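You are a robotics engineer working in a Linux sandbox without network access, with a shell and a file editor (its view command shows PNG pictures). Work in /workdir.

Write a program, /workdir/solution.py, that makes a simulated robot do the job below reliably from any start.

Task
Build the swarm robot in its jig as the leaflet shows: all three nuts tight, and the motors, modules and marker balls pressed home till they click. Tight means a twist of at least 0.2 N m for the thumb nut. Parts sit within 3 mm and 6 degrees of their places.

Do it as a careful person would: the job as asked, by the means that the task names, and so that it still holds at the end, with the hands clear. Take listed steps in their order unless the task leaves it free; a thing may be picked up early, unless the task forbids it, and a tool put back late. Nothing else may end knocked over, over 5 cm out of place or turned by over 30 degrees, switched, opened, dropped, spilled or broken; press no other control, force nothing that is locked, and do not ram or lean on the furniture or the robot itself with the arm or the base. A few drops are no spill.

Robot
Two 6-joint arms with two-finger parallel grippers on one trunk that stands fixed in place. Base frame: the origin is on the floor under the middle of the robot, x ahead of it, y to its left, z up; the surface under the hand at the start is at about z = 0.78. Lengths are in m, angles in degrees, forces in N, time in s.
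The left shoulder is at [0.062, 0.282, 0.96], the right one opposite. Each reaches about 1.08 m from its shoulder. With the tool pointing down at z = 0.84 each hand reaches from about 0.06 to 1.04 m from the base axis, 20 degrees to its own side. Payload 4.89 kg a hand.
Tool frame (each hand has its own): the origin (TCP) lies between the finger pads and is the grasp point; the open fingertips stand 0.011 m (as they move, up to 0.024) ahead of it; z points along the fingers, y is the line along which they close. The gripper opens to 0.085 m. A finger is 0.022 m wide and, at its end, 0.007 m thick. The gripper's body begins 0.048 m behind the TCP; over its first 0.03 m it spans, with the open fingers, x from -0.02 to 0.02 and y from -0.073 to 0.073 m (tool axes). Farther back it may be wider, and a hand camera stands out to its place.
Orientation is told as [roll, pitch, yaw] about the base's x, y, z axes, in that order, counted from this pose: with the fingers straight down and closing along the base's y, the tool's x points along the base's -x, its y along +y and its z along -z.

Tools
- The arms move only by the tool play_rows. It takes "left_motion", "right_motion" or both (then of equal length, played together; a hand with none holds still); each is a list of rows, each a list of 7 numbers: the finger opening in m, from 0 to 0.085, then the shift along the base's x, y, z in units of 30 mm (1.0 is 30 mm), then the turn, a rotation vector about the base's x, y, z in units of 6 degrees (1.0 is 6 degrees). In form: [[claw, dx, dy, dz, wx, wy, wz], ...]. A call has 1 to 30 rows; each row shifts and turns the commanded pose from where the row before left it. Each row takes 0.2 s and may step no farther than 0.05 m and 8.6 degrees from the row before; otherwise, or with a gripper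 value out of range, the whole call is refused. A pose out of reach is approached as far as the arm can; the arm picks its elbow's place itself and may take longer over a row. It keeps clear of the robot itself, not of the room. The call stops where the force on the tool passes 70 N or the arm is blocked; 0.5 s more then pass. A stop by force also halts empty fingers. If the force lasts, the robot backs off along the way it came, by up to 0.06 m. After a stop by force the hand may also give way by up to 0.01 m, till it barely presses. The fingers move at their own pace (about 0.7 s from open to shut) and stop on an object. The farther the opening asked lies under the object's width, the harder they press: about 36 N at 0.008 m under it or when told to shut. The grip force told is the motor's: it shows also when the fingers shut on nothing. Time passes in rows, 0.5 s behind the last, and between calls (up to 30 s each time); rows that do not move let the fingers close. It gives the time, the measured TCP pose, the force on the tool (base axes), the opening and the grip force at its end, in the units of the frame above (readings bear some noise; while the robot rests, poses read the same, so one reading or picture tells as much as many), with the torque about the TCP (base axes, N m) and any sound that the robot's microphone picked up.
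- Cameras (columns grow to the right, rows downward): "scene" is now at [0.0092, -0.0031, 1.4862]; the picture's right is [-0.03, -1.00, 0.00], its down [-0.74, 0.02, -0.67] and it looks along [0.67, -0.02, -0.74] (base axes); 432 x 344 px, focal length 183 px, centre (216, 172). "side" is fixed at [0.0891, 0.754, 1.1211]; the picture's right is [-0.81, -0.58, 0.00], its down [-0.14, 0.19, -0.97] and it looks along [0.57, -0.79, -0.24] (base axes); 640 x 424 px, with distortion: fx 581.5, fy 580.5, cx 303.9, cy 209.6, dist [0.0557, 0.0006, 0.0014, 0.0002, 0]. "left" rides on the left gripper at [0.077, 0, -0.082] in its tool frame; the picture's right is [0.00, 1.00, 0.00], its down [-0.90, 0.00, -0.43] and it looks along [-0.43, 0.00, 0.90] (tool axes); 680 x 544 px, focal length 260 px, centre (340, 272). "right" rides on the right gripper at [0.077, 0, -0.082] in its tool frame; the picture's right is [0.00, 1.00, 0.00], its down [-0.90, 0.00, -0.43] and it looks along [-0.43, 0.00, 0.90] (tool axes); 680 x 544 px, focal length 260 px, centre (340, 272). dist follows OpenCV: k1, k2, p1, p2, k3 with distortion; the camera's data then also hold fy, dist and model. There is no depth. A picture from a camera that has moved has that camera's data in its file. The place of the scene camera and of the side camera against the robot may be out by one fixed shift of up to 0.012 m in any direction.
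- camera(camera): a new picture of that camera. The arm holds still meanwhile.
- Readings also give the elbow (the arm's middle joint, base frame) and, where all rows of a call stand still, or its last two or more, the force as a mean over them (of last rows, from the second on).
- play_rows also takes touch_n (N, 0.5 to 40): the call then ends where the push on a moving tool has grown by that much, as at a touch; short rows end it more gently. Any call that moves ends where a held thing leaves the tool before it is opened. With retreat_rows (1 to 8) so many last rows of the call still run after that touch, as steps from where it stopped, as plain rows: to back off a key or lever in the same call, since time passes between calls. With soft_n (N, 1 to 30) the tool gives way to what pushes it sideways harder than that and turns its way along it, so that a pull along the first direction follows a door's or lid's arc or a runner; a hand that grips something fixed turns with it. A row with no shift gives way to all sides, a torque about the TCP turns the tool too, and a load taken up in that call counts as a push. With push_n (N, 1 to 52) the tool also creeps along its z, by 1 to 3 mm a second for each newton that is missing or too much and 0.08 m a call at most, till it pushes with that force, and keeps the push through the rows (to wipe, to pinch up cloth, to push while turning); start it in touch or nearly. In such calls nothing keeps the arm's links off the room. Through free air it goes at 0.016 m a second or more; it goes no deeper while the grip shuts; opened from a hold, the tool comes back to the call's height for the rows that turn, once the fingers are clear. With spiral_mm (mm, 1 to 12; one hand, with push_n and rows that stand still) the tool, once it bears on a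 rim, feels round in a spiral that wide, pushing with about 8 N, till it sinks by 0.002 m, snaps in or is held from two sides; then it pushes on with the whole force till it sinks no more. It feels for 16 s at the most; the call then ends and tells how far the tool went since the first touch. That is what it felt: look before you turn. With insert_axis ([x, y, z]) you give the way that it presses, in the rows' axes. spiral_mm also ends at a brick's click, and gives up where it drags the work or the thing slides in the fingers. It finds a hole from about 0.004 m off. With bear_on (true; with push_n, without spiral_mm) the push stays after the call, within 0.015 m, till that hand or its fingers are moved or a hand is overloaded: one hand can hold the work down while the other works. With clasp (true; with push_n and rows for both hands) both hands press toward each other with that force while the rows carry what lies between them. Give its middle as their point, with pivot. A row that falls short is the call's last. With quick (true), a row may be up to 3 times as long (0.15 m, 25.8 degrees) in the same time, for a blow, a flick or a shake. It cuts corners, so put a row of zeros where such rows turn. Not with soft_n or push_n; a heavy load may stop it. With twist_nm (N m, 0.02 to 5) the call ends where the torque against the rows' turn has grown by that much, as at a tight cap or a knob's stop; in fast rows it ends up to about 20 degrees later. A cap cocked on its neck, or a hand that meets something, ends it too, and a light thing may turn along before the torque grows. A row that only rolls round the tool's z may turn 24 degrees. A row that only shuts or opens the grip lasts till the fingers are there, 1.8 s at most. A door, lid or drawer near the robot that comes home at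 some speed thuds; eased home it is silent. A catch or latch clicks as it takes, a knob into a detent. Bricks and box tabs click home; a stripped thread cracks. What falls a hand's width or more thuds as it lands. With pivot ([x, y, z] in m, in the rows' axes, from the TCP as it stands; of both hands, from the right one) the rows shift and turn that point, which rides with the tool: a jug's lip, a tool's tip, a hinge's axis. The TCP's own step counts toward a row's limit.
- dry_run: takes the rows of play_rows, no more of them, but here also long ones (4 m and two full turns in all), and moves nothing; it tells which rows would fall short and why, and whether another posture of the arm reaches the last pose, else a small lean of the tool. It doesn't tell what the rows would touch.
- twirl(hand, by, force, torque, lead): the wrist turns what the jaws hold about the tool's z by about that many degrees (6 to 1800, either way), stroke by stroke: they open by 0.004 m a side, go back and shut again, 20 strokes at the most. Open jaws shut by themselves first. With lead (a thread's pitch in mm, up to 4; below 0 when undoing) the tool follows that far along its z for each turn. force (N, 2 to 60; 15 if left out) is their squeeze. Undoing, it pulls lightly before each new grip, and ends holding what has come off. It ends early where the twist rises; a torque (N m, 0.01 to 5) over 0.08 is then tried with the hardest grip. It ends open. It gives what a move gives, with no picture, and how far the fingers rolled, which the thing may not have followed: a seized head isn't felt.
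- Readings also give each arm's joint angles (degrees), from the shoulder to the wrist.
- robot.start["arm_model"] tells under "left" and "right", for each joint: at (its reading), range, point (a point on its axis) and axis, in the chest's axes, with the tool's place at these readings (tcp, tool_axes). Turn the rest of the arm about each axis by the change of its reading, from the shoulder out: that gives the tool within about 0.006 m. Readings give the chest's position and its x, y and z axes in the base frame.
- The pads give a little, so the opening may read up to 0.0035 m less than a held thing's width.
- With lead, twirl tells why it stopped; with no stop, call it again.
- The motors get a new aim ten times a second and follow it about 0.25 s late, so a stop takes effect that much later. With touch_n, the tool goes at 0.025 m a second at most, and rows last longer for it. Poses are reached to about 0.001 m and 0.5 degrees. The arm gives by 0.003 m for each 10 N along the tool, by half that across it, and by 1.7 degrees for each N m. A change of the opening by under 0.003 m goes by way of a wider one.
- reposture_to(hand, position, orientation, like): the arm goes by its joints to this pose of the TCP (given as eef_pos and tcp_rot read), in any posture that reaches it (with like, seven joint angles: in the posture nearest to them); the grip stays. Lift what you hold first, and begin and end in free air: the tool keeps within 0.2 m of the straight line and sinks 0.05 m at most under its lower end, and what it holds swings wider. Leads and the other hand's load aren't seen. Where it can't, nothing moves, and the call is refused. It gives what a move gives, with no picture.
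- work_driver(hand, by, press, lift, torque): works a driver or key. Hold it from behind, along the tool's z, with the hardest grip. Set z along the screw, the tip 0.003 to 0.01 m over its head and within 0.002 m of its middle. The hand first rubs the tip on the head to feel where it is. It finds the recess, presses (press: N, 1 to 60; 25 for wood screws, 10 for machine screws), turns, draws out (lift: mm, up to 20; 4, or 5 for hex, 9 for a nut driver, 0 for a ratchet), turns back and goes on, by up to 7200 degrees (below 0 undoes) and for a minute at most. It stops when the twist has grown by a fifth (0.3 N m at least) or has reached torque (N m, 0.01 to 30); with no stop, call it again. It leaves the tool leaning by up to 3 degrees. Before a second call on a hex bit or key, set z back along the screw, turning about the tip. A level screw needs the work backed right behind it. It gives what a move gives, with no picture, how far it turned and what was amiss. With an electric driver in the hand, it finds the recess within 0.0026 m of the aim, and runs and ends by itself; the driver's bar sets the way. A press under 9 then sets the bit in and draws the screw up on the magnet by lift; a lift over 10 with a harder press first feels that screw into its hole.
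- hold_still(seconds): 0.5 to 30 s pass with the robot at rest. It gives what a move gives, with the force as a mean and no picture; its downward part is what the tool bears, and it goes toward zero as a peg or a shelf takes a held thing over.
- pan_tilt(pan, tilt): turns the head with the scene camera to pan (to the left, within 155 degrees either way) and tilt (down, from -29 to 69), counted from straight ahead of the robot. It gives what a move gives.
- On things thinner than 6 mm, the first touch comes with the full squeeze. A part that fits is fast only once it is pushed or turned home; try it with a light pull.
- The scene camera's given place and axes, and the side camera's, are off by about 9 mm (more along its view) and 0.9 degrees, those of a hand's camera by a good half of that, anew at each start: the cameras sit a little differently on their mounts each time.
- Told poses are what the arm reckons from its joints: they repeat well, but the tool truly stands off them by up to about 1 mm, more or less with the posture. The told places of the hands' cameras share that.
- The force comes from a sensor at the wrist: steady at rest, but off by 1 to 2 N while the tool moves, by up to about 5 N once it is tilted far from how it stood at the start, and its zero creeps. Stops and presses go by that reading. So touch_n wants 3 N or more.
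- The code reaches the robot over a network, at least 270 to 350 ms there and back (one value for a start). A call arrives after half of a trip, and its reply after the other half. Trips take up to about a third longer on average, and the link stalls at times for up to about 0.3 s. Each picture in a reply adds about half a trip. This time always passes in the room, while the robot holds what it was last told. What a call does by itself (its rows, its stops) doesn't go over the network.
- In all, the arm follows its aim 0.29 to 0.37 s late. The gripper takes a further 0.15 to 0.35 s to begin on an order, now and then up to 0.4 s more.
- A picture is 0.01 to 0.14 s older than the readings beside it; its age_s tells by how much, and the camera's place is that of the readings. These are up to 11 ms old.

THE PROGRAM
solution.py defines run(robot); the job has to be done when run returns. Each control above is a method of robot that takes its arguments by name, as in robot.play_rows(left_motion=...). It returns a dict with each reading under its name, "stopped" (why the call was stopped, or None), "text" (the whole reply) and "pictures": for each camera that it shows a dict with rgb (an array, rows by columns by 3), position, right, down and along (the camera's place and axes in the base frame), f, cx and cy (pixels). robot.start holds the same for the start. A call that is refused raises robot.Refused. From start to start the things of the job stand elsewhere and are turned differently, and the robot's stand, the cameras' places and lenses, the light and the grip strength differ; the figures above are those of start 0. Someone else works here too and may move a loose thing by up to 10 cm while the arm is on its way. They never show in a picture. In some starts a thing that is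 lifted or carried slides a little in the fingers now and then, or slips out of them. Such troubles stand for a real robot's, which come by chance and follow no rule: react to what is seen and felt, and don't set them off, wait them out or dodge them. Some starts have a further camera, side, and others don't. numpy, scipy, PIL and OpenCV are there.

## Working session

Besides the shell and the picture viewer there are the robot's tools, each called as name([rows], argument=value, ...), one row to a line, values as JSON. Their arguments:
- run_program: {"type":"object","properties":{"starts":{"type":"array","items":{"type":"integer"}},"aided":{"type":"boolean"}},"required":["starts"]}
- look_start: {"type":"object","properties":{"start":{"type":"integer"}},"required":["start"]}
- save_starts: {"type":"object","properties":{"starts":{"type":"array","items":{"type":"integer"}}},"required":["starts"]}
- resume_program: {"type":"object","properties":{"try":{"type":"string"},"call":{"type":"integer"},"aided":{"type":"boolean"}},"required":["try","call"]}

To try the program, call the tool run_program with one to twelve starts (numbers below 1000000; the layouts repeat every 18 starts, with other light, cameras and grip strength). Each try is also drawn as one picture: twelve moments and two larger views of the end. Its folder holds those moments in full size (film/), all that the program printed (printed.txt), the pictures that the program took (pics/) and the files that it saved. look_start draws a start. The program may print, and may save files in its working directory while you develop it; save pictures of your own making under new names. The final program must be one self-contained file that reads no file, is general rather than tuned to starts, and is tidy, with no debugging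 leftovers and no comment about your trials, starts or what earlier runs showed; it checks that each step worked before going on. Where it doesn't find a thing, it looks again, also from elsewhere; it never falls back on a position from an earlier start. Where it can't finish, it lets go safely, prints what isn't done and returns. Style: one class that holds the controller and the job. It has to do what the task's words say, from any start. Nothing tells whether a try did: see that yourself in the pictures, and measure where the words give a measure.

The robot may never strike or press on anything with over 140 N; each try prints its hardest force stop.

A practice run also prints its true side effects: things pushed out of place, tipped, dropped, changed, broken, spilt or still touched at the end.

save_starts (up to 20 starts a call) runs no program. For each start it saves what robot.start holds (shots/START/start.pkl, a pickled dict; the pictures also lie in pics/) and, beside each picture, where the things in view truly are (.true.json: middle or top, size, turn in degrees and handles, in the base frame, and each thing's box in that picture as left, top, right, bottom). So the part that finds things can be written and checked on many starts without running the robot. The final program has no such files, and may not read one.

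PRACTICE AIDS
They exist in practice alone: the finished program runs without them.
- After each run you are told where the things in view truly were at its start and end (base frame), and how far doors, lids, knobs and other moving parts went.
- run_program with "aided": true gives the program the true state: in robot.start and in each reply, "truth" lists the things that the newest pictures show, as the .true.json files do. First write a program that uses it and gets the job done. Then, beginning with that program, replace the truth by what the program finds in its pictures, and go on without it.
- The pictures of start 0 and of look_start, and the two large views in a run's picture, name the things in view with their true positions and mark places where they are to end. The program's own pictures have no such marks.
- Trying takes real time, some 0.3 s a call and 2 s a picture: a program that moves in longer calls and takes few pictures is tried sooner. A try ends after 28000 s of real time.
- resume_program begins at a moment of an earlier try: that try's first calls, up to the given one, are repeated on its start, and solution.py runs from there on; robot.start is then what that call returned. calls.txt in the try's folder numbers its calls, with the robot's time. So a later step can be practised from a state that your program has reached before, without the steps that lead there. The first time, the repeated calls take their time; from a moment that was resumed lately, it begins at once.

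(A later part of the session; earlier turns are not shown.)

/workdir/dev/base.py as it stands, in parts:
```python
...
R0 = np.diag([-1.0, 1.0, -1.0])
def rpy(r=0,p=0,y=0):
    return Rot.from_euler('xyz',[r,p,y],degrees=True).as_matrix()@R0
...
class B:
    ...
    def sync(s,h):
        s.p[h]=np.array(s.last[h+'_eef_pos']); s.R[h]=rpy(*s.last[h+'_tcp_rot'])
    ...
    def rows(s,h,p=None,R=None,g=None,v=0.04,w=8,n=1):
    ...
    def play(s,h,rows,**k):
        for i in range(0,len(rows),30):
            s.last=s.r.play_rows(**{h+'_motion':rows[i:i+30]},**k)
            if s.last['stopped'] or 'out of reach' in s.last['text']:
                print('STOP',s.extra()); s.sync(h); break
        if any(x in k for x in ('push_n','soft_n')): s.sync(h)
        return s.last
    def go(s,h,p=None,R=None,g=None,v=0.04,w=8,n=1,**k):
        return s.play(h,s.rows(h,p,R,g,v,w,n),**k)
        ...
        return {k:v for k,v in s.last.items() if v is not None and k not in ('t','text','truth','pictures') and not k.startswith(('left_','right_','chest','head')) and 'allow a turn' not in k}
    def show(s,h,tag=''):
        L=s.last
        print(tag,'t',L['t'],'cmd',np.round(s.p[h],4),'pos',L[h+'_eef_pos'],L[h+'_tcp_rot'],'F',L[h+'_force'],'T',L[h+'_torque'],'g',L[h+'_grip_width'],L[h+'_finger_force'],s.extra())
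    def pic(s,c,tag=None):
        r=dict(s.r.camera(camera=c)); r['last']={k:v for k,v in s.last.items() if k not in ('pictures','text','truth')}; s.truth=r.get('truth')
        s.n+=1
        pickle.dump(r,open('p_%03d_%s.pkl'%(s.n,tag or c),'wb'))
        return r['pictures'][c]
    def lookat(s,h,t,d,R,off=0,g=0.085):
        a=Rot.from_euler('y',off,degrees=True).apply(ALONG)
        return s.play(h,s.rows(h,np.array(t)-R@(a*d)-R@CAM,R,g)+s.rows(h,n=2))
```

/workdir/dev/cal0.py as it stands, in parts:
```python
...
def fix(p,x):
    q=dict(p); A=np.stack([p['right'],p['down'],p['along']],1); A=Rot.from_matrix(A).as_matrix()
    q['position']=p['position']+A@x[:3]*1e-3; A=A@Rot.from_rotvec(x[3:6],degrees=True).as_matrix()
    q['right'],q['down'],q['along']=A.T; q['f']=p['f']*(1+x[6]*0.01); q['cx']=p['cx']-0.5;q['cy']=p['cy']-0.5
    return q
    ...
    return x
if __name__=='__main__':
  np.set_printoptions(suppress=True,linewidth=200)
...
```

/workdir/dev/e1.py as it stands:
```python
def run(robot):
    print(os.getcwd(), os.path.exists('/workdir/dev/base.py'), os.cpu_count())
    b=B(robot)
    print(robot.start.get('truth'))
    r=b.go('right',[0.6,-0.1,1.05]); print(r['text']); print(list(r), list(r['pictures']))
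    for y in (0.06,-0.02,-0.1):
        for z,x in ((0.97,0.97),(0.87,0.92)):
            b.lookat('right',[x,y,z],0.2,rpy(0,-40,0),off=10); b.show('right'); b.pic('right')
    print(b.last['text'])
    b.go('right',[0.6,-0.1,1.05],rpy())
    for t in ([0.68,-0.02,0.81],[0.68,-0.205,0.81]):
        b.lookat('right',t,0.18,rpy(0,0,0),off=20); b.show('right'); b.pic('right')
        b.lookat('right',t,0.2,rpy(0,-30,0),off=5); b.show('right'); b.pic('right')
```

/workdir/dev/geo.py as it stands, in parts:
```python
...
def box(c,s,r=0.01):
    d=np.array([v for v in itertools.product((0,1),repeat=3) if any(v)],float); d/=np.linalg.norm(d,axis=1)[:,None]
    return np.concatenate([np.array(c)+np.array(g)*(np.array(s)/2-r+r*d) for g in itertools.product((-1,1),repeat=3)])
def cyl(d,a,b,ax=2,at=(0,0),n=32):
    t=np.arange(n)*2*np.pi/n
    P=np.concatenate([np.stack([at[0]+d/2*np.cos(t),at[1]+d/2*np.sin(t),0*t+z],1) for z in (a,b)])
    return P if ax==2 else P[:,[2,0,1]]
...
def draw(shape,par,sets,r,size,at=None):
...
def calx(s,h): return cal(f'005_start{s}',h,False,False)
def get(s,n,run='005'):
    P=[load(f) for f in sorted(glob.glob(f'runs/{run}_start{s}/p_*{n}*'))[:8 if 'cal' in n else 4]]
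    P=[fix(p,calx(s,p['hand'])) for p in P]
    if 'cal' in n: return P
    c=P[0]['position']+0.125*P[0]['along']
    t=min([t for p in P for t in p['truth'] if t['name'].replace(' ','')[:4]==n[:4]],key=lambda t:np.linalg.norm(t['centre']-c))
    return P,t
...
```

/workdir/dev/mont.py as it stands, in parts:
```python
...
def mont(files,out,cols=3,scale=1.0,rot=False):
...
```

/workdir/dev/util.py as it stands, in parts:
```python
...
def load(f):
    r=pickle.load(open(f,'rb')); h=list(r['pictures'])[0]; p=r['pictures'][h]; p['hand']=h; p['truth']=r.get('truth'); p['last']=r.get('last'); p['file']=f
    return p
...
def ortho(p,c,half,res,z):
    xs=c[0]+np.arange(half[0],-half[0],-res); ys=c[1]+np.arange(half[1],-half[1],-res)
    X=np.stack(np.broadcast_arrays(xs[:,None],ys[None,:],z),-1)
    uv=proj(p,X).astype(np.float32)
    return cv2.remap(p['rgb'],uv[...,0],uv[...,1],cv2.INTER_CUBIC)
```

View /workdir/pics/m.png

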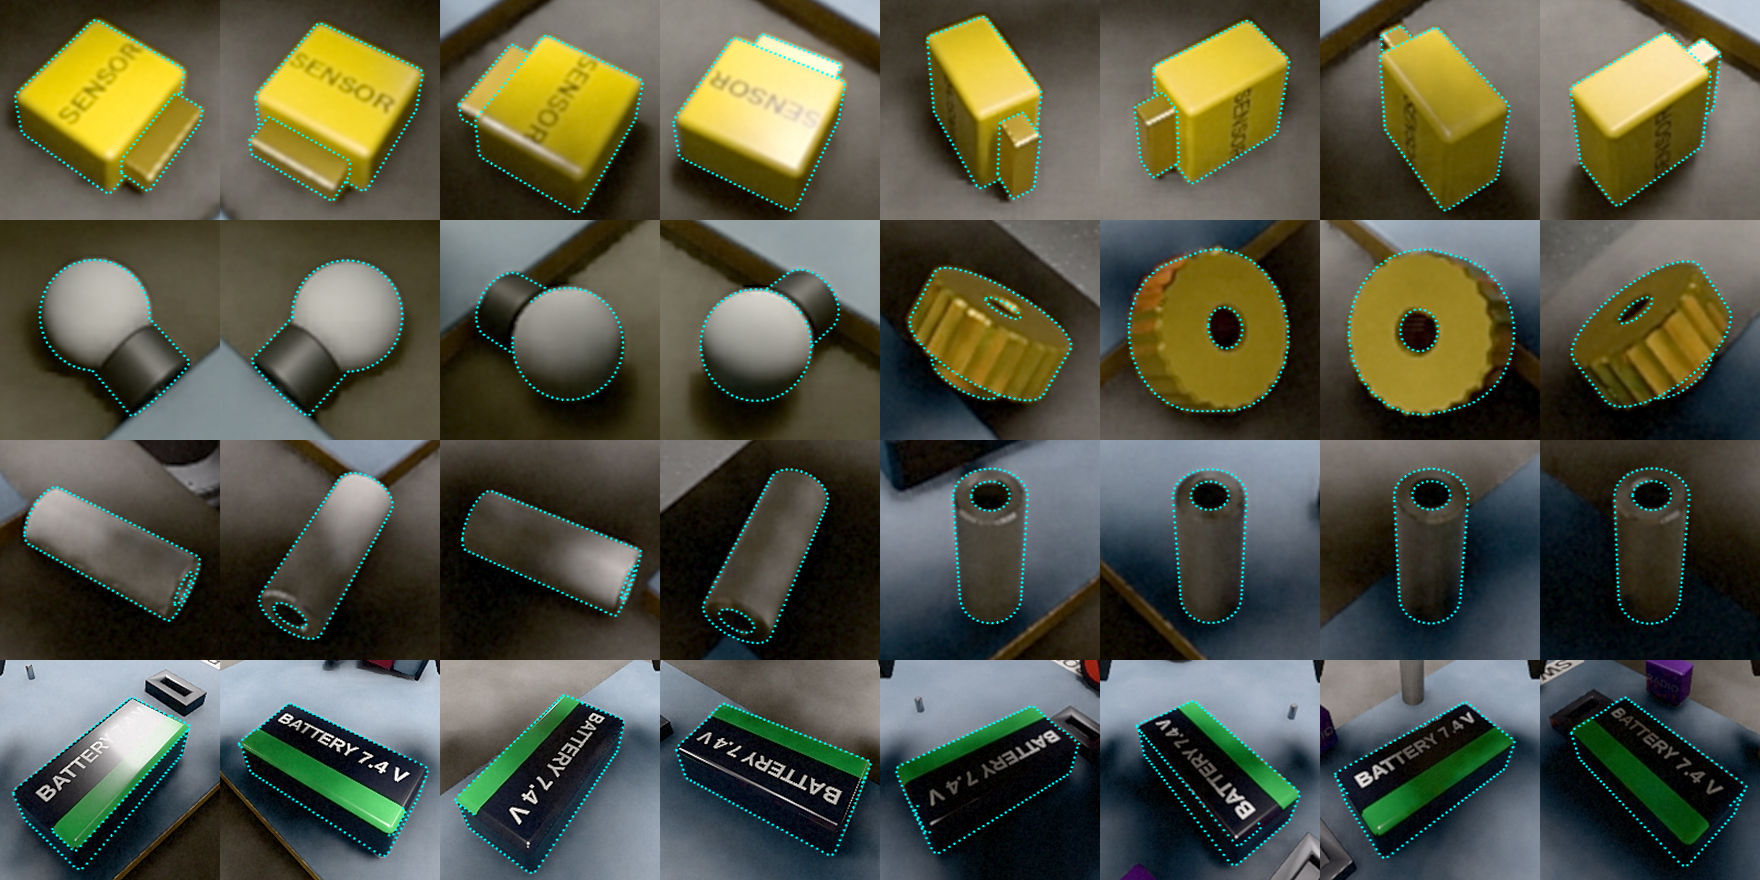

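```bash
cd /workdir
cat > dev/g3.py <<'E'
from geo import *
def chassis(L,W,zt,cx,cy,cl,cw,cz,il,iw,bx,bl,bw,bz,sx,sy,sz,sd,bil,biw):
    S=[box((0,0,zt-2),(L,W,4),1.0)]
    for g in (1,-1): S+=[box((cx,g*cy,(zt+cz)/2),(cw,cl,cz-zt),0.5),box((cx,g*cy,cz+.02),(iw,il,0.04))]
    S+=[box((bx,0,(zt+bz)/2),(bw,bl,bz-zt),0.5),box((bx,0,bz+.02),(biw,bil,0.04))]
    for a in ((sx,sy),(sx,-sy),(-sx,0)): S.append(np.r_[cyl(sd,zt,sz-1.5,2,a),cyl(sd-2.5,zt,sz,2,a)])
    return S
par=dict(L=160,W=128,zt=23,cx=-20,cy=39,cl=50,cw=26,cz=30,il=46,iw=22,bx=30,bl=80,bw=42,bz=29,sx=62,sy=50,sz=73,sd=6,bil=76,biw=38)
def extra(ids):
    return [fix(load(f'runs/002_start0/p_{i:03d}_right.pkl'),calx(0,'right')) for i in ids]
if __name__=='__main__':
  P=extra((7,8))+get(0,'cal_right')[5:]
  o=[]
  for p,z in ((P[0],0.803),(P[3],0.803),(P[1],0.803)):
    im=ortho(p,(0.6805,-0.0205),(0.095,0.08),0.00028,z)
    for k in range(-90,91,10):
        cv2.line(im,(0,int((95-k)/.28)),(12,int((95-k)/.28)),(255,255,255)); cv2.putText(im,str(k),(14,int((95-k)/.28)+4),0,0.35,(255,255,255))
        cv2.line(im,(int((80-k)/.28),0),(int((80-k)/.28),12),(255,255,255)); cv2.putText(im,str(k),(int((80-k)/.28)-8,22),0,0.35,(255,255,255))
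    o.append(im)
  mont(o,'pics/m.png',3)
E
python3 dev/g3.py
```

```text
(no output)
```

View /workdir/pics/m.png

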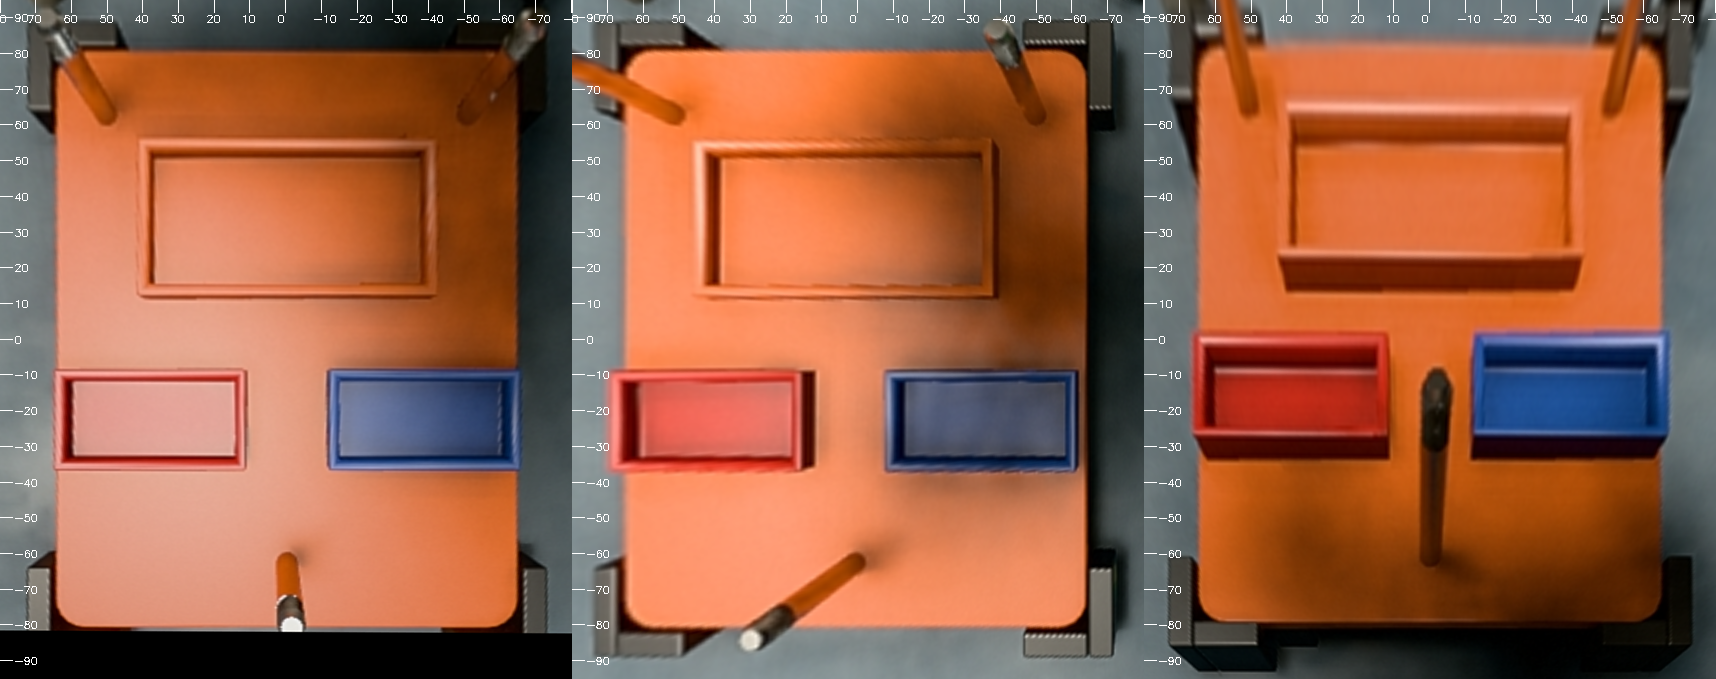

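```bash
cd /workdir; cat > dev/g4.py <<'E'
from g3 import *
def chassis(L,W,zt,cx,cy,cl,cw,cz,bx,bl,bw,bz,sz,sd):
    S=[np.concatenate([cyl(16,zt-4,zt,2,(a*(L/2-8),b*(W/2-8)),16) for a in(1,-1) for b in (1,-1)])]
    for g in (1,-1): S+=[box((cx,g*cy,(zt+cz)/2),(cw,cl,cz-zt),0.2)]
    S+=[box((bx,0,(zt+bz)/2),(bw,bl,bz-zt),0.2)]
    for a in ((62,50),(62,-50),(-62,0)): S.append(np.r_[cyl(sd,zt,sz-2,2,a,16),cyl(sd-2.5,zt,sz,2,a,16)])
    return S
par=dict(L=160,W=128,zt=24,cx=-22,cy=38,cl=51,cw=27,cz=31,bx=33,bl=80,bw=42,bz=30,sz=73,sd=6)
sets=[[extra((7,8))+get(0,'cal_right')[5:],np.array([0.6805,-0.0205,0.78]),np.eye(3)],[get(2,'cal_right')[4:],np.array([0.68,0.08,0.78]),np.eye(3)],[get(14,'cal_left')[4:],np.array([0.68,0.081,0.78]),np.eye(3)]]
par=fit(chassis,par,sets,list(par),(2,2,2,1.5,1,1),fixpose=(2,)); print([s[1]*1e3 for s in sets])
out=draw(chassis,par,sets[:1],150,560)[1::2]
def board(L,W,zt,hx,hl,hw,hz,sx,sy,sl,sw,sz,x1,z1,x2,y2,z2,x3,y3,z3,pd,td,th,il,iw):
    S=[box((0,0,zt-1),(L,W,2)),box((hx,0,(zt+hz)/2),(hl,hw,hz-zt))]
    for g in (1,-1): S+=[box((sx,g*sy,(zt+sz)/2),(sw,sl,sz-zt),0.2),box((sx,g*sy,sz+.03),(iw,il,0.04))]
    for x,y,z in ((x1,0,z1),(x2,y2,z2),(x3,y3,z3)): S+=[cyl(pd,zt,z,2,(x,y),16),np.r_[cyl(td,z,z+th-1.5,2,(x,y),16),cyl(td-2,z,z+th,2,(x,y),16)]]
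    for a in ((62,50),(62,-50),(-62,0)): S+=[cyl(15,zt,zt+.05,2,a),cyl(8,zt+.05,zt+.1,2,a)]
    return S
par=dict(L=156,W=124,zt=21.5,hx=4,hl=28,hw=28,hz=40,sx=-1,sy=43,sl=27,sw=14,sz=28,x1=66,z1=53,x2=-61,y2=50,z2=41,x3=-61,y3=-50,z3=53,pd=8,td=4.5,th=7,il=20,iw=7)
sets=[[extra((9,10,8))+get(0,'cal_right')[:6],np.array([0.6805,-0.2055,0.78]),np.eye(3)],[get(2,'cal_right')[:6],np.array([0.68,-0.105,0.78]),np.eye(3)],[get(14,'cal_left')[:6],np.array([0.68,-0.104,0.78]),np.eye(3)]]
par=fit(board,par,sets,list(par),(2,2,3,2,2,1.5,1,1),fixpose=(2,))
out+=draw(board,par,sets[:1],130,560)[1:3]
mont(out,'pics/m.png',2)
o=[]
for s,h,i in ((14,'cal_right',4),(14,'cal_left',5)):
    p=get(s,h)[i]
    im=ortho(p,(0.68,0.08),(0.16,0.45),0.00055,0.795)
    for k in range(-440,441,20):
        a=int((160-k)/.55);b=int((450-k)/.55)
        cv2.line(im,(0,a),(12,a),(255,255,255)); cv2.putText(im,str(k),(14,a+4),0,0.35,(255,255,255))
        cv2.line(im,(b,0),(b,12),(255,255,255)); cv2.putText(im,str(k),(b-12,22),0,0.33,(255,255,255))
    o.append(im)
mont(o,'pics/m2.png',1)
E
python3 dev/g4.py
```

```text
{'L': 159.57, 'W': 127.2, 'zt': 25.04, 'cx': -22.34, 'cy': 37.71, 'cl': 51.85, 'cw': 27.6, 'cz': 29.0, 'bx': 32.52, 'bl': 79.98, 'bw': 41.59, 'bz': 29.5, 'sz': 72.78, 'sd': 5.8} med 0.26
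[array([680.61, -20.59, 780.  ]), array([680.07,  79.52, 780.  ]), array([680.9 ,  80.61, 780.  ])]
{'L': 155.53, 'W': 123.05, 'zt': 21.78, 'hx': 7.84, 'hl': 25.86, 'hw': 25.97, 'hz': 41.42, 'sx': -0.07, 'sy': 42.03, 'sl': 26.2, 'sw': 13.3, 'sz': 28.97, 'x1': 67.92, 'z1': 47.51, 'x2': -62.1, 'y2': 52.02, 'z2': 40.98, 'x3': -62.1, 'y3': -51.92, 'z3': 53.7, 'pd': 7.75, 'td': 3.86, 'th': 5.6, 'il': 19.21, 'iw': 6.09} med 0.25
```

View /workdir/pics/m.png

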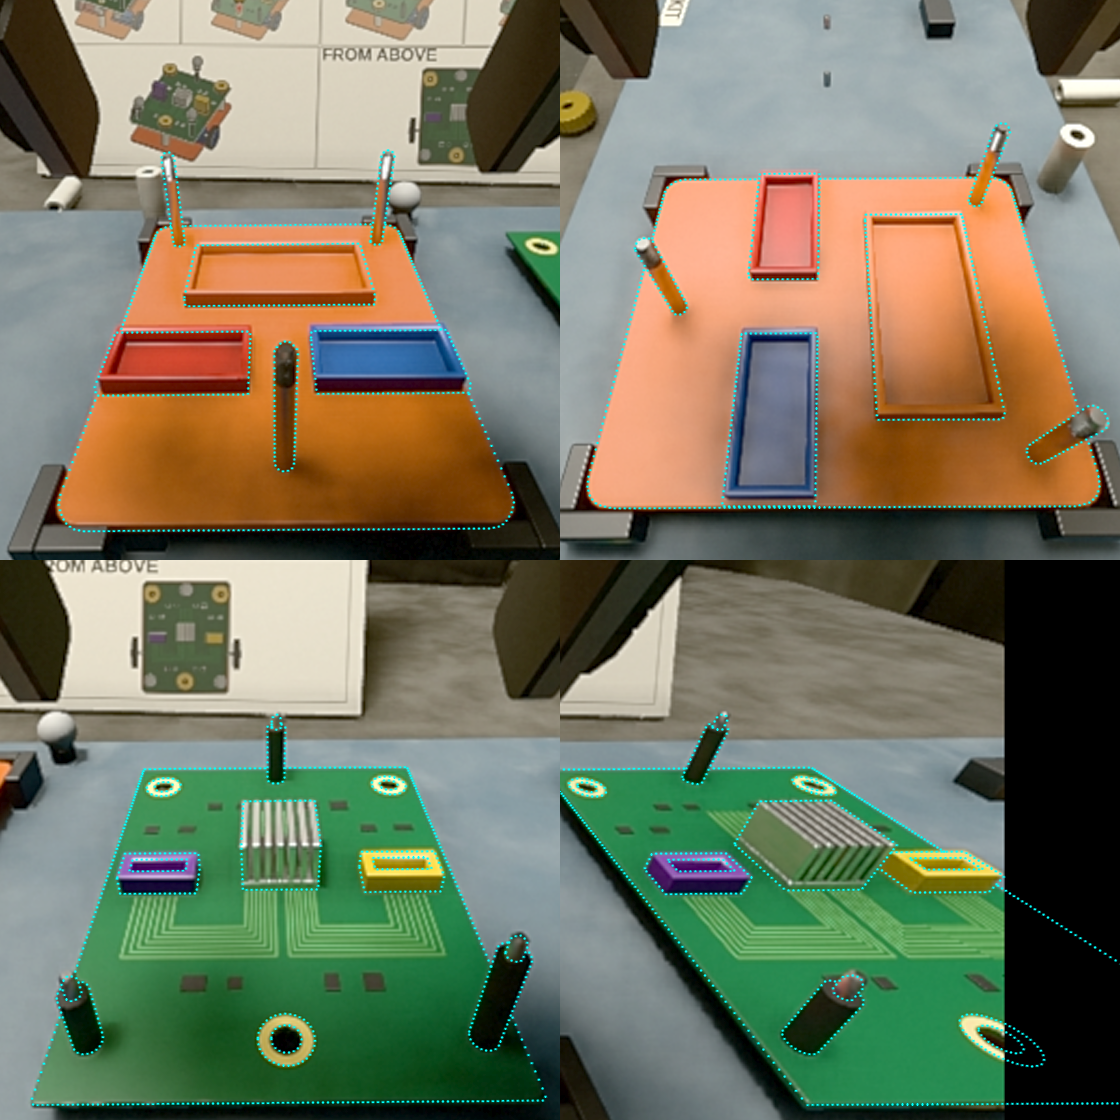

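View /workdir/pics/m2.png

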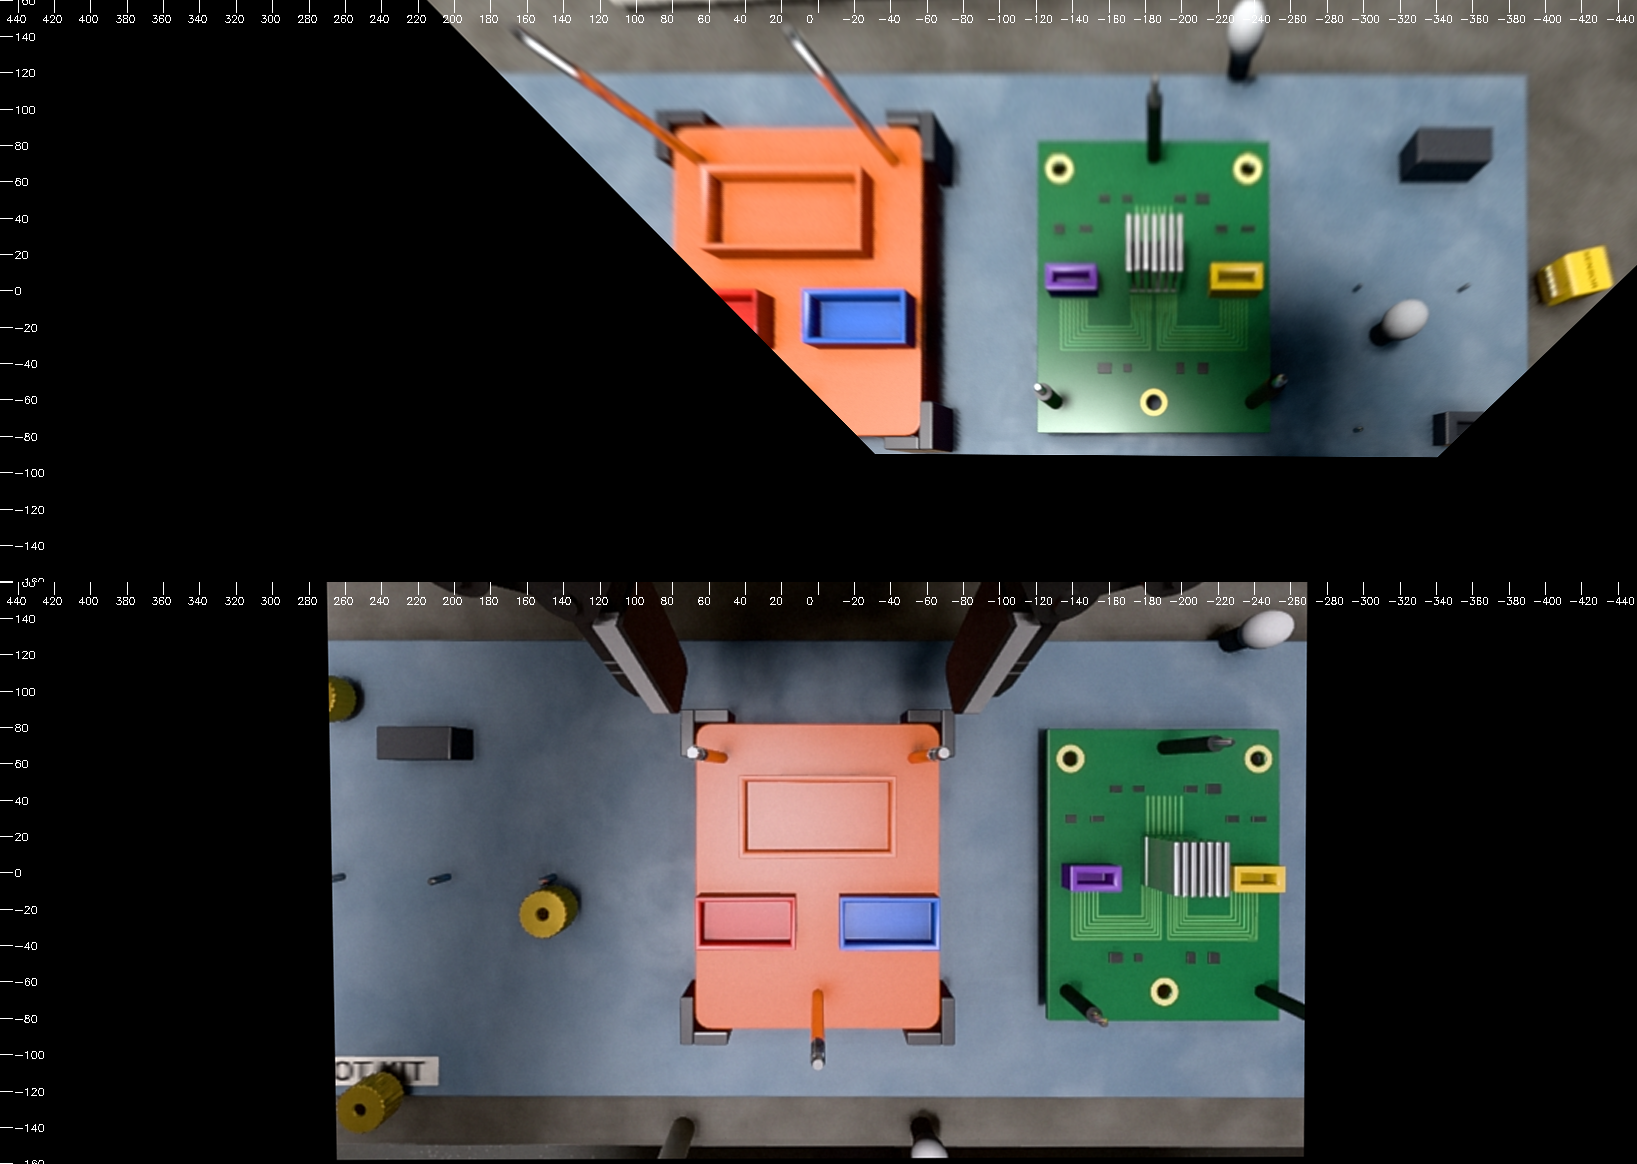

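```bash
cd /workdir; python3 - <<'E'
s=open('/workdir/dev/base.py').read()
a=s.index("    def show("); b=s.index("    def pic(")
s=s[:a]+'''    def show(s,h,tag=''):
        L=s.last
        print(tag,L['t'],np.round((np.array(L[h+'_eef_pos'])-s.o)*1e3,1).tolist(),L[h+'_tcp_rot'],'F',L[h+'_force'],'Tz',L[h+'_torque'][2],'g',L[h+'_grip_width'],L[h+'_finger_force'],s.extra() or '')
    o=np.zeros(3)
    def to(s,h,p,R,g=None,**k):
        s.sync(h); s.play(h,s.rows(h,p,R,g,**k)+s.rows(h,n=1))
        for i in range(2):
            s.sync(h)
            if np.linalg.norm(s.p[h]-p)<0.0003: break
            s.play(h,s.rows(h,p,R)+s.rows(h,n=1))
'''+s[b:]
open('/workdir/dev/base.py','w').write(s)
E
cat > dev/aid.py <<'E'
Z=np.array([0,0,1.0]); mm=1e-3
def EE(s,*a): return Rot.from_euler(s,a if len(a)>1 else a[0],degrees=True).as_matrix()
class A(B):
    park={'left':[0.45,0.55,1.05],'right':[0.45,-0.55,1.05]}
    def setup(s,start):
        import json,glob
        T={}
        for f in glob.glob(f'/workdir/shots/{start}/pics/*.true.json'):
            for t in json.load(open(f))['things']: T[(t['name'],tuple(t['centre']))]=t
        s.T=[T[k] for k in sorted(T)]
        s.o=np.array(s.get('robot chassis')[0]['centre']); s.o[2]=0.78
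    def get(s,n): return [t for t in s.T if t['name']==n]
    def use(s,h):
        o='left' if h=='right' else 'right'
        s.sync(o)
        if np.linalg.norm(s.p[o]-s.park[o])>0.02: s.go(o,s.park[o],rpy())
    def up(s,h,z=0.95):
        s.sync(h); s.go(h,[*s.p[h][:2],z],v=0.02)
    def pick(s,h,tip,R,w,sq=0.008):
        s.use(h); p=np.array(tip)-R[:,2]*0.024
        s.go(h,[p[0],p[1],0.95],R,w+0.016); s.to(h,p-R[:,2]*0.04,R); s.pic(h,'pre'); s.to(h,p,R,v=0.01)
        s.play(h,s.rows(h,g=max(0,w-sq),n=1)+s.rows(h,n=2)); s.show(h,' grip'); s.up(h); s.show(h,' lift'); s.pic(h,'held')
    def hover(s,h,tip,R,dz):
        p=s.o+np.array(tip)*mm+Z*0.024
        print(' goal tcp',np.round((p-s.o)*1e3,1))
        s.go(h,[p[0],p[1],0.95],R); s.to(h,p+Z*dz*mm,R,v=0.02); s.show(h,' hover'); s.pic(h,'hover')
        s.go(h,s.p[h]-Z*(dz+4)*mm,v=0.002,touch_n=4); s.show(h,' touch'); s.sync(h)
    def push(s,h,f,n=5,**k):
        s.go(h,n=n,push_n=f,**k); s.show(h,' push%s'%f)
    def rel(s,h,w,name):
        s.play(h,s.rows(h,g=w+0.01)+s.rows(h,n=2)); s.show(h,' open'); s.up(h); s.pic(h,'done')
        print(' ->',[(np.round((np.array(t['centre'])-s.o)*1e3).tolist(),t['yaw'],t['tilt']) for t in s.truth if t['name'] in (name,'robot chassis') and np.linalg.norm(np.array(t['centre'])-s.o)<0.15])
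def motors(a):
    for t in a.get('gear motor'):
        red=t['centre'][1]>a.o[1]; h='left' if red else 'right'; print('motor',h)
        M=EE('ZY',t['yaw']+180*red,-t['tilt'])
        G=R0 if red else EE('Z',180)@R0
        G=R0
        a.pick(h,t['centre']+M@[-5.6*mm,0,-1*mm],M@G,0.020)
        sg=1 if red else -1
        a.hover(h,[-22,sg*43,33],EE('Z',sg*90)@G,14)
        a.push(h,15,spiral_mm=3); a.push(h,30); a.rel(h,0.02,'gear motor')
def battery(a):
    t=a.get('battery pack')[0]; h='left'; print('battery')
    y=(t['yaw']+90)%180-90
    a.pick(h,t['centre']-Z*2*mm,rpy(0,0,y),0.034); a.hover(h,[33,0,33],rpy(0,0,-90),14); a.push(h,10,spiral_mm=3); a.rel(h,0.034,'battery pack')
ST=[(62,50),(62,-50),(-62,0)]
def spacers(a):
    for t,s in zip(a.get('spacer'),ST):
        h='left'; print('spacer')
        a.pick(h,t['centre']+Z*2*mm,rpy(),0.014); a.hover(h,[*s,44],rpy(),55)
        if a.p[h][2]-0.78>0.072: a.push(h,8,spiral_mm=3)
        a.rel(h,0.014,'spacer')
def board(a):
    t=a.get('circuit board')[0]; h='right'; print('board')
    a.pick(h,[t['centre'][0]+0.008,t['centre'][1],0.806],rpy(),0.026); a.hover(h,[8,0,67],rpy(),20); a.push(h,10,spiral_mm=3); a.rel(h,0.026,'circuit board')
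def nuts(a):
    for t,s in zip(a.get('thumb nut'),ST):
        h='left'; print('nut')
        a.pick(h,t['centre']-Z*3*mm,rpy(),0.025); a.hover(h,[*s,67],rpy(),18); a.push(h,8,spiral_mm=3)
        for i in range(3):
            a.last=a.r.twirl(hand=h,by=1800,force=20,torque=0.3,lead=1.0); a.show(h,' twirl')
            if 'twist' in str(a.extra()): break
        a.sync(h); a.rel(h,0.026,'thumb nut')
def modules(a):
    for n,h,y in (('radio module','left',42),('sensor module','right',-42)):
        t=a.get(n)[0]; print(n)
        a.pick(h,t['centre']-Z*2*mm,rpy(0,0,(t['yaw']+90)%180-90),0.013); a.hover(h,[0,y,76],rpy(0,0,-90 if y>0 else 90),14); a.push(h,12,spiral_mm=3); a.push(h,25); a.rel(h,0.013,n)
def balls(a):
    for t,s in zip(a.get('marker ball'),((68,0,26),(-62,52,20),(-62,-52,32))):
        h='right'; print('ball')
        a.pick(h,t['centre']-Z*4*mm,rpy(),0.019); a.hover(h,[s[0],s[1],63+s[2]+9],rpy(),14); a.push(h,12,spiral_mm=3); a.push(h,25); a.rel(h,0.019,'marker ball')
E
cat > dev/e3.py <<'E'
def run(robot):
    a=A(robot); a.setup(13); h='right'; t0=time.time()
    for g in (0.0,0.02,0.035,0.05,0.065,0.085):
        a.to(h,[0.58,-0.45,0.9 if g==0 else 0.815],rpy(),g); a.to(h,[0.58,-0.45,0.815],rpy()); a.go(h,a.p[h]-Z*0.03,v=0.001,touch_n=3); a.show(h,'tip')
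    a.go(h,n=3); a.show(h,'rest'); a.go(h,a.p[h]+Z*0.01); a.show(h,'+10'); a.up(h)
    for f in (motors,battery,spacers,board,nuts,modules,balls): f(a); print('real',time.time()-t0)
E
sed -i "s/print('STOP',s.extra()); s.sync(h)/(print('STOP',s.extra()) if not k else 0); s.sync(h)/" dev/base.py
cat dev/base.py dev/aid.py dev/e3.py > solution.py
```

```text
(no output)
```

run_program(starts=[13], aided=true)

```text
start 13: the program ran to its end; ended at 1263 s after 356 calls; force stops 0; side effects: none; picture: runs/006_start13/film.png
truly, at the start (base frame, m): battery pack middle [0.691, 0.533, 0.791], turned -14.0 degrees; spacer middle [0.597, 0.525, 0.798], turned 130.0 degrees; spacer middle [0.465, 0.093, 0.807], turned 61.0 degrees; spacer middle [0.431, -0.017, 0.798], turned 65.0 degrees; circuit board middle [0.58, -0.105, 0.82], turned -90.0 degrees; gear motor middle [0.618, 0.342, 0.805], turned 89.0 degrees; gear motor middle [0.504, -0.361, 0.796], turned -69.0 degrees; thumb nut middle [0.621, 0.451, 0.796], turned -139.0 degrees; thumb nut middle [0.518, 0.228, 0.796], turned 12.0 degrees; thumb nut middle [0.551, 0.297, 0.796], turned 176.0 degrees; radio module middle [0.674, 0.22, 0.803], turned 42.0 degrees; sensor module middle [0.457, -0.284, 0.803], turned -113.0 degrees; marker ball middle [0.47, -0.01, 0.802], turned 26.0 degrees; marker ball middle [0.663, -0.211, 0.802], turned 101.0 degrees; marker ball middle [0.686, -0.17, 0.802], turned 127.0 degrees; robot chassis middle [0.58, 0.08, 0.823], turned -90.0 degrees
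truly, at the end (base frame, m): battery pack middle [0.613, 0.08, 0.817], turned -90.0 degrees; spacer middle [0.518, 0.08, 0.823], turned 130.0 degrees; spacer middle [0.643, 0.03, 0.823], turned 62.0 degrees; spacer middle [0.643, 0.13, 0.823], turned 67.0 degrees; circuit board middle [0.58, 0.08, 0.862], turned -90.0 degrees; gear motor middle [0.558, 0.127, 0.816], turned -90.0 degrees; gear motor middle [0.559, 0.033, 0.816], turned -90.0 degrees; thumb nut middle [0.519, 0.079, 0.85], turned -177.0 degrees; thumb nut middle [0.642, 0.13, 0.85], turned -28.0 degrees; thumb nut middle [0.643, 0.03, 0.85], turned 146.0 degrees; radio module middle [0.58, 0.122, 0.859], turned -90.0 degrees; sensor module middle [0.58, 0.039, 0.859], turned -90.0 degrees; marker ball middle [0.474, -0.07, 0.802], turned 26.0 degrees; marker ball middle [0.518, 0.132, 0.877], turned 102.0 degrees; marker ball middle [0.665, -0.083, 0.798], turned 72.0 degrees; robot chassis middle [0.581, 0.08, 0.823], turned -90.0 degrees
2, 116.6] [0.0, 0.1, 0.1] F [0.1, 0.3, 0.5] Tz 0.0 g 0.0182 43.7 {'stopped': "stopped in row 10 (right hand): the force on the tool changed by as much as was asked; the commanded pose now lies on the row's line, as far along as the tool got", 'heard': 'snap', 'stopped in row 10 (right hand)': "the force on the tool changed by as much as was asked; the commanded pose now lies on the row's line, as far along as the tool got"}
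 push12 1209.9 [-64.1, 53.1, 116.6] [0.0, -1.2, 0.5] F [5.3, 0.2, -2.4] Tz 0.03 g 0.0182 43.7 {'stopped': 'stopped in row 5 (right hand): it sank and bears again, or is held from two sides; the commanded pose is now the measured one', 'the right tool went since the first touch': [-0.0014, 0.0007, 0.0001], 'stopped in row 5 (right hand)': 'it sank and bears again, or is held from two sides; the commanded pose is now the measured one'}
 push25 1211.9 [-63.8, 53.9, 116.3] [0.1, -1.8, 0.5] F [0.6, -1.8, 24.8] Tz -0.02 g 0.0182 43.3 
 open 1214.8 [-63.9, 53.3, 116.3] [0.3, -1.8, 0.4] F [0.0, 0.5, -0.4] Tz 0.01 g 0.0289 0.1 
 -> [([-63.0, 53.0, 97.0], 101.0, 0), ([0.0, 1.0, 43.0], -90.0, 0)]
ball
 grip 1231.8 [106.0, -250.1, 42.1] [0.1, -0.2, -0.3] F [-0.4, 0.0, -0.5] Tz 0.01 g 0.0186 43.8 
 lift 1234.2 [106.2, -250.0, 170.0] [0.1, -0.2, -0.3] F [-0.1, 0.2, -0.8] Tz -0.01 g 0.0186 43.5 
 goal tcp [-62. -52. 128.]
STOP {'stopped': 'stopped in row 7 (right hand): the held thing left the tool; the commanded pose is now the measured one', 'heard': 'thud', 'stopped in row 7 (right hand)': 'the held thing left the tool; the commanded pose is now the measured one'}
 hover 1240.6 [-61.9, -51.9, 141.9] [0.3, -0.1, 0.0] F [-0.4, 0.1, -0.6] Tz 0.0 g 0.011 0.1 
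 touch 1244.2 [-61.3, -51.7, 124.6] [0.3, 0.0, 0.0] F [0.0, 0.3, -0.1] Tz 0.01 g 0.011 0.0 
 push12 1254.8 [-60.6, -53.2, 87.5] [1.0, -0.1, 0.0] F [-0.1, 4.3, 0.7] Tz -0.01 g 0.0087 4.8 {'stopped': 'stopped in row 5 (right hand): it sank and bears again, or is held from two sides; the commanded pose is now the measured one', 'the right tool went since the first touch': [0.0007, -0.0018, 0.0], 'stopped in row 5 (right hand)': 'it sank and bears again, or is held from two sides; the commanded pose is now the measured one'}
 push25 1256.9 [-60.6, -53.0, 87.2] [1.0, -0.2, 0.1] F [-5.1, 0.1, 25.0] Tz -0.03 g 0.0087 3.7 
 open 1259.8 [-60.5, -52.4, 87.7] [0.8, -0.1, 0.1] F [0.2, -0.2, -0.5] Tz -0.02 g 0.0293 0.1 
 -> [([-62.0, 52.0, 97.0], 102.0, 0), ([1.0, 0.0, 43.0], -90.0, 0)]
real 1856.696827173233
```

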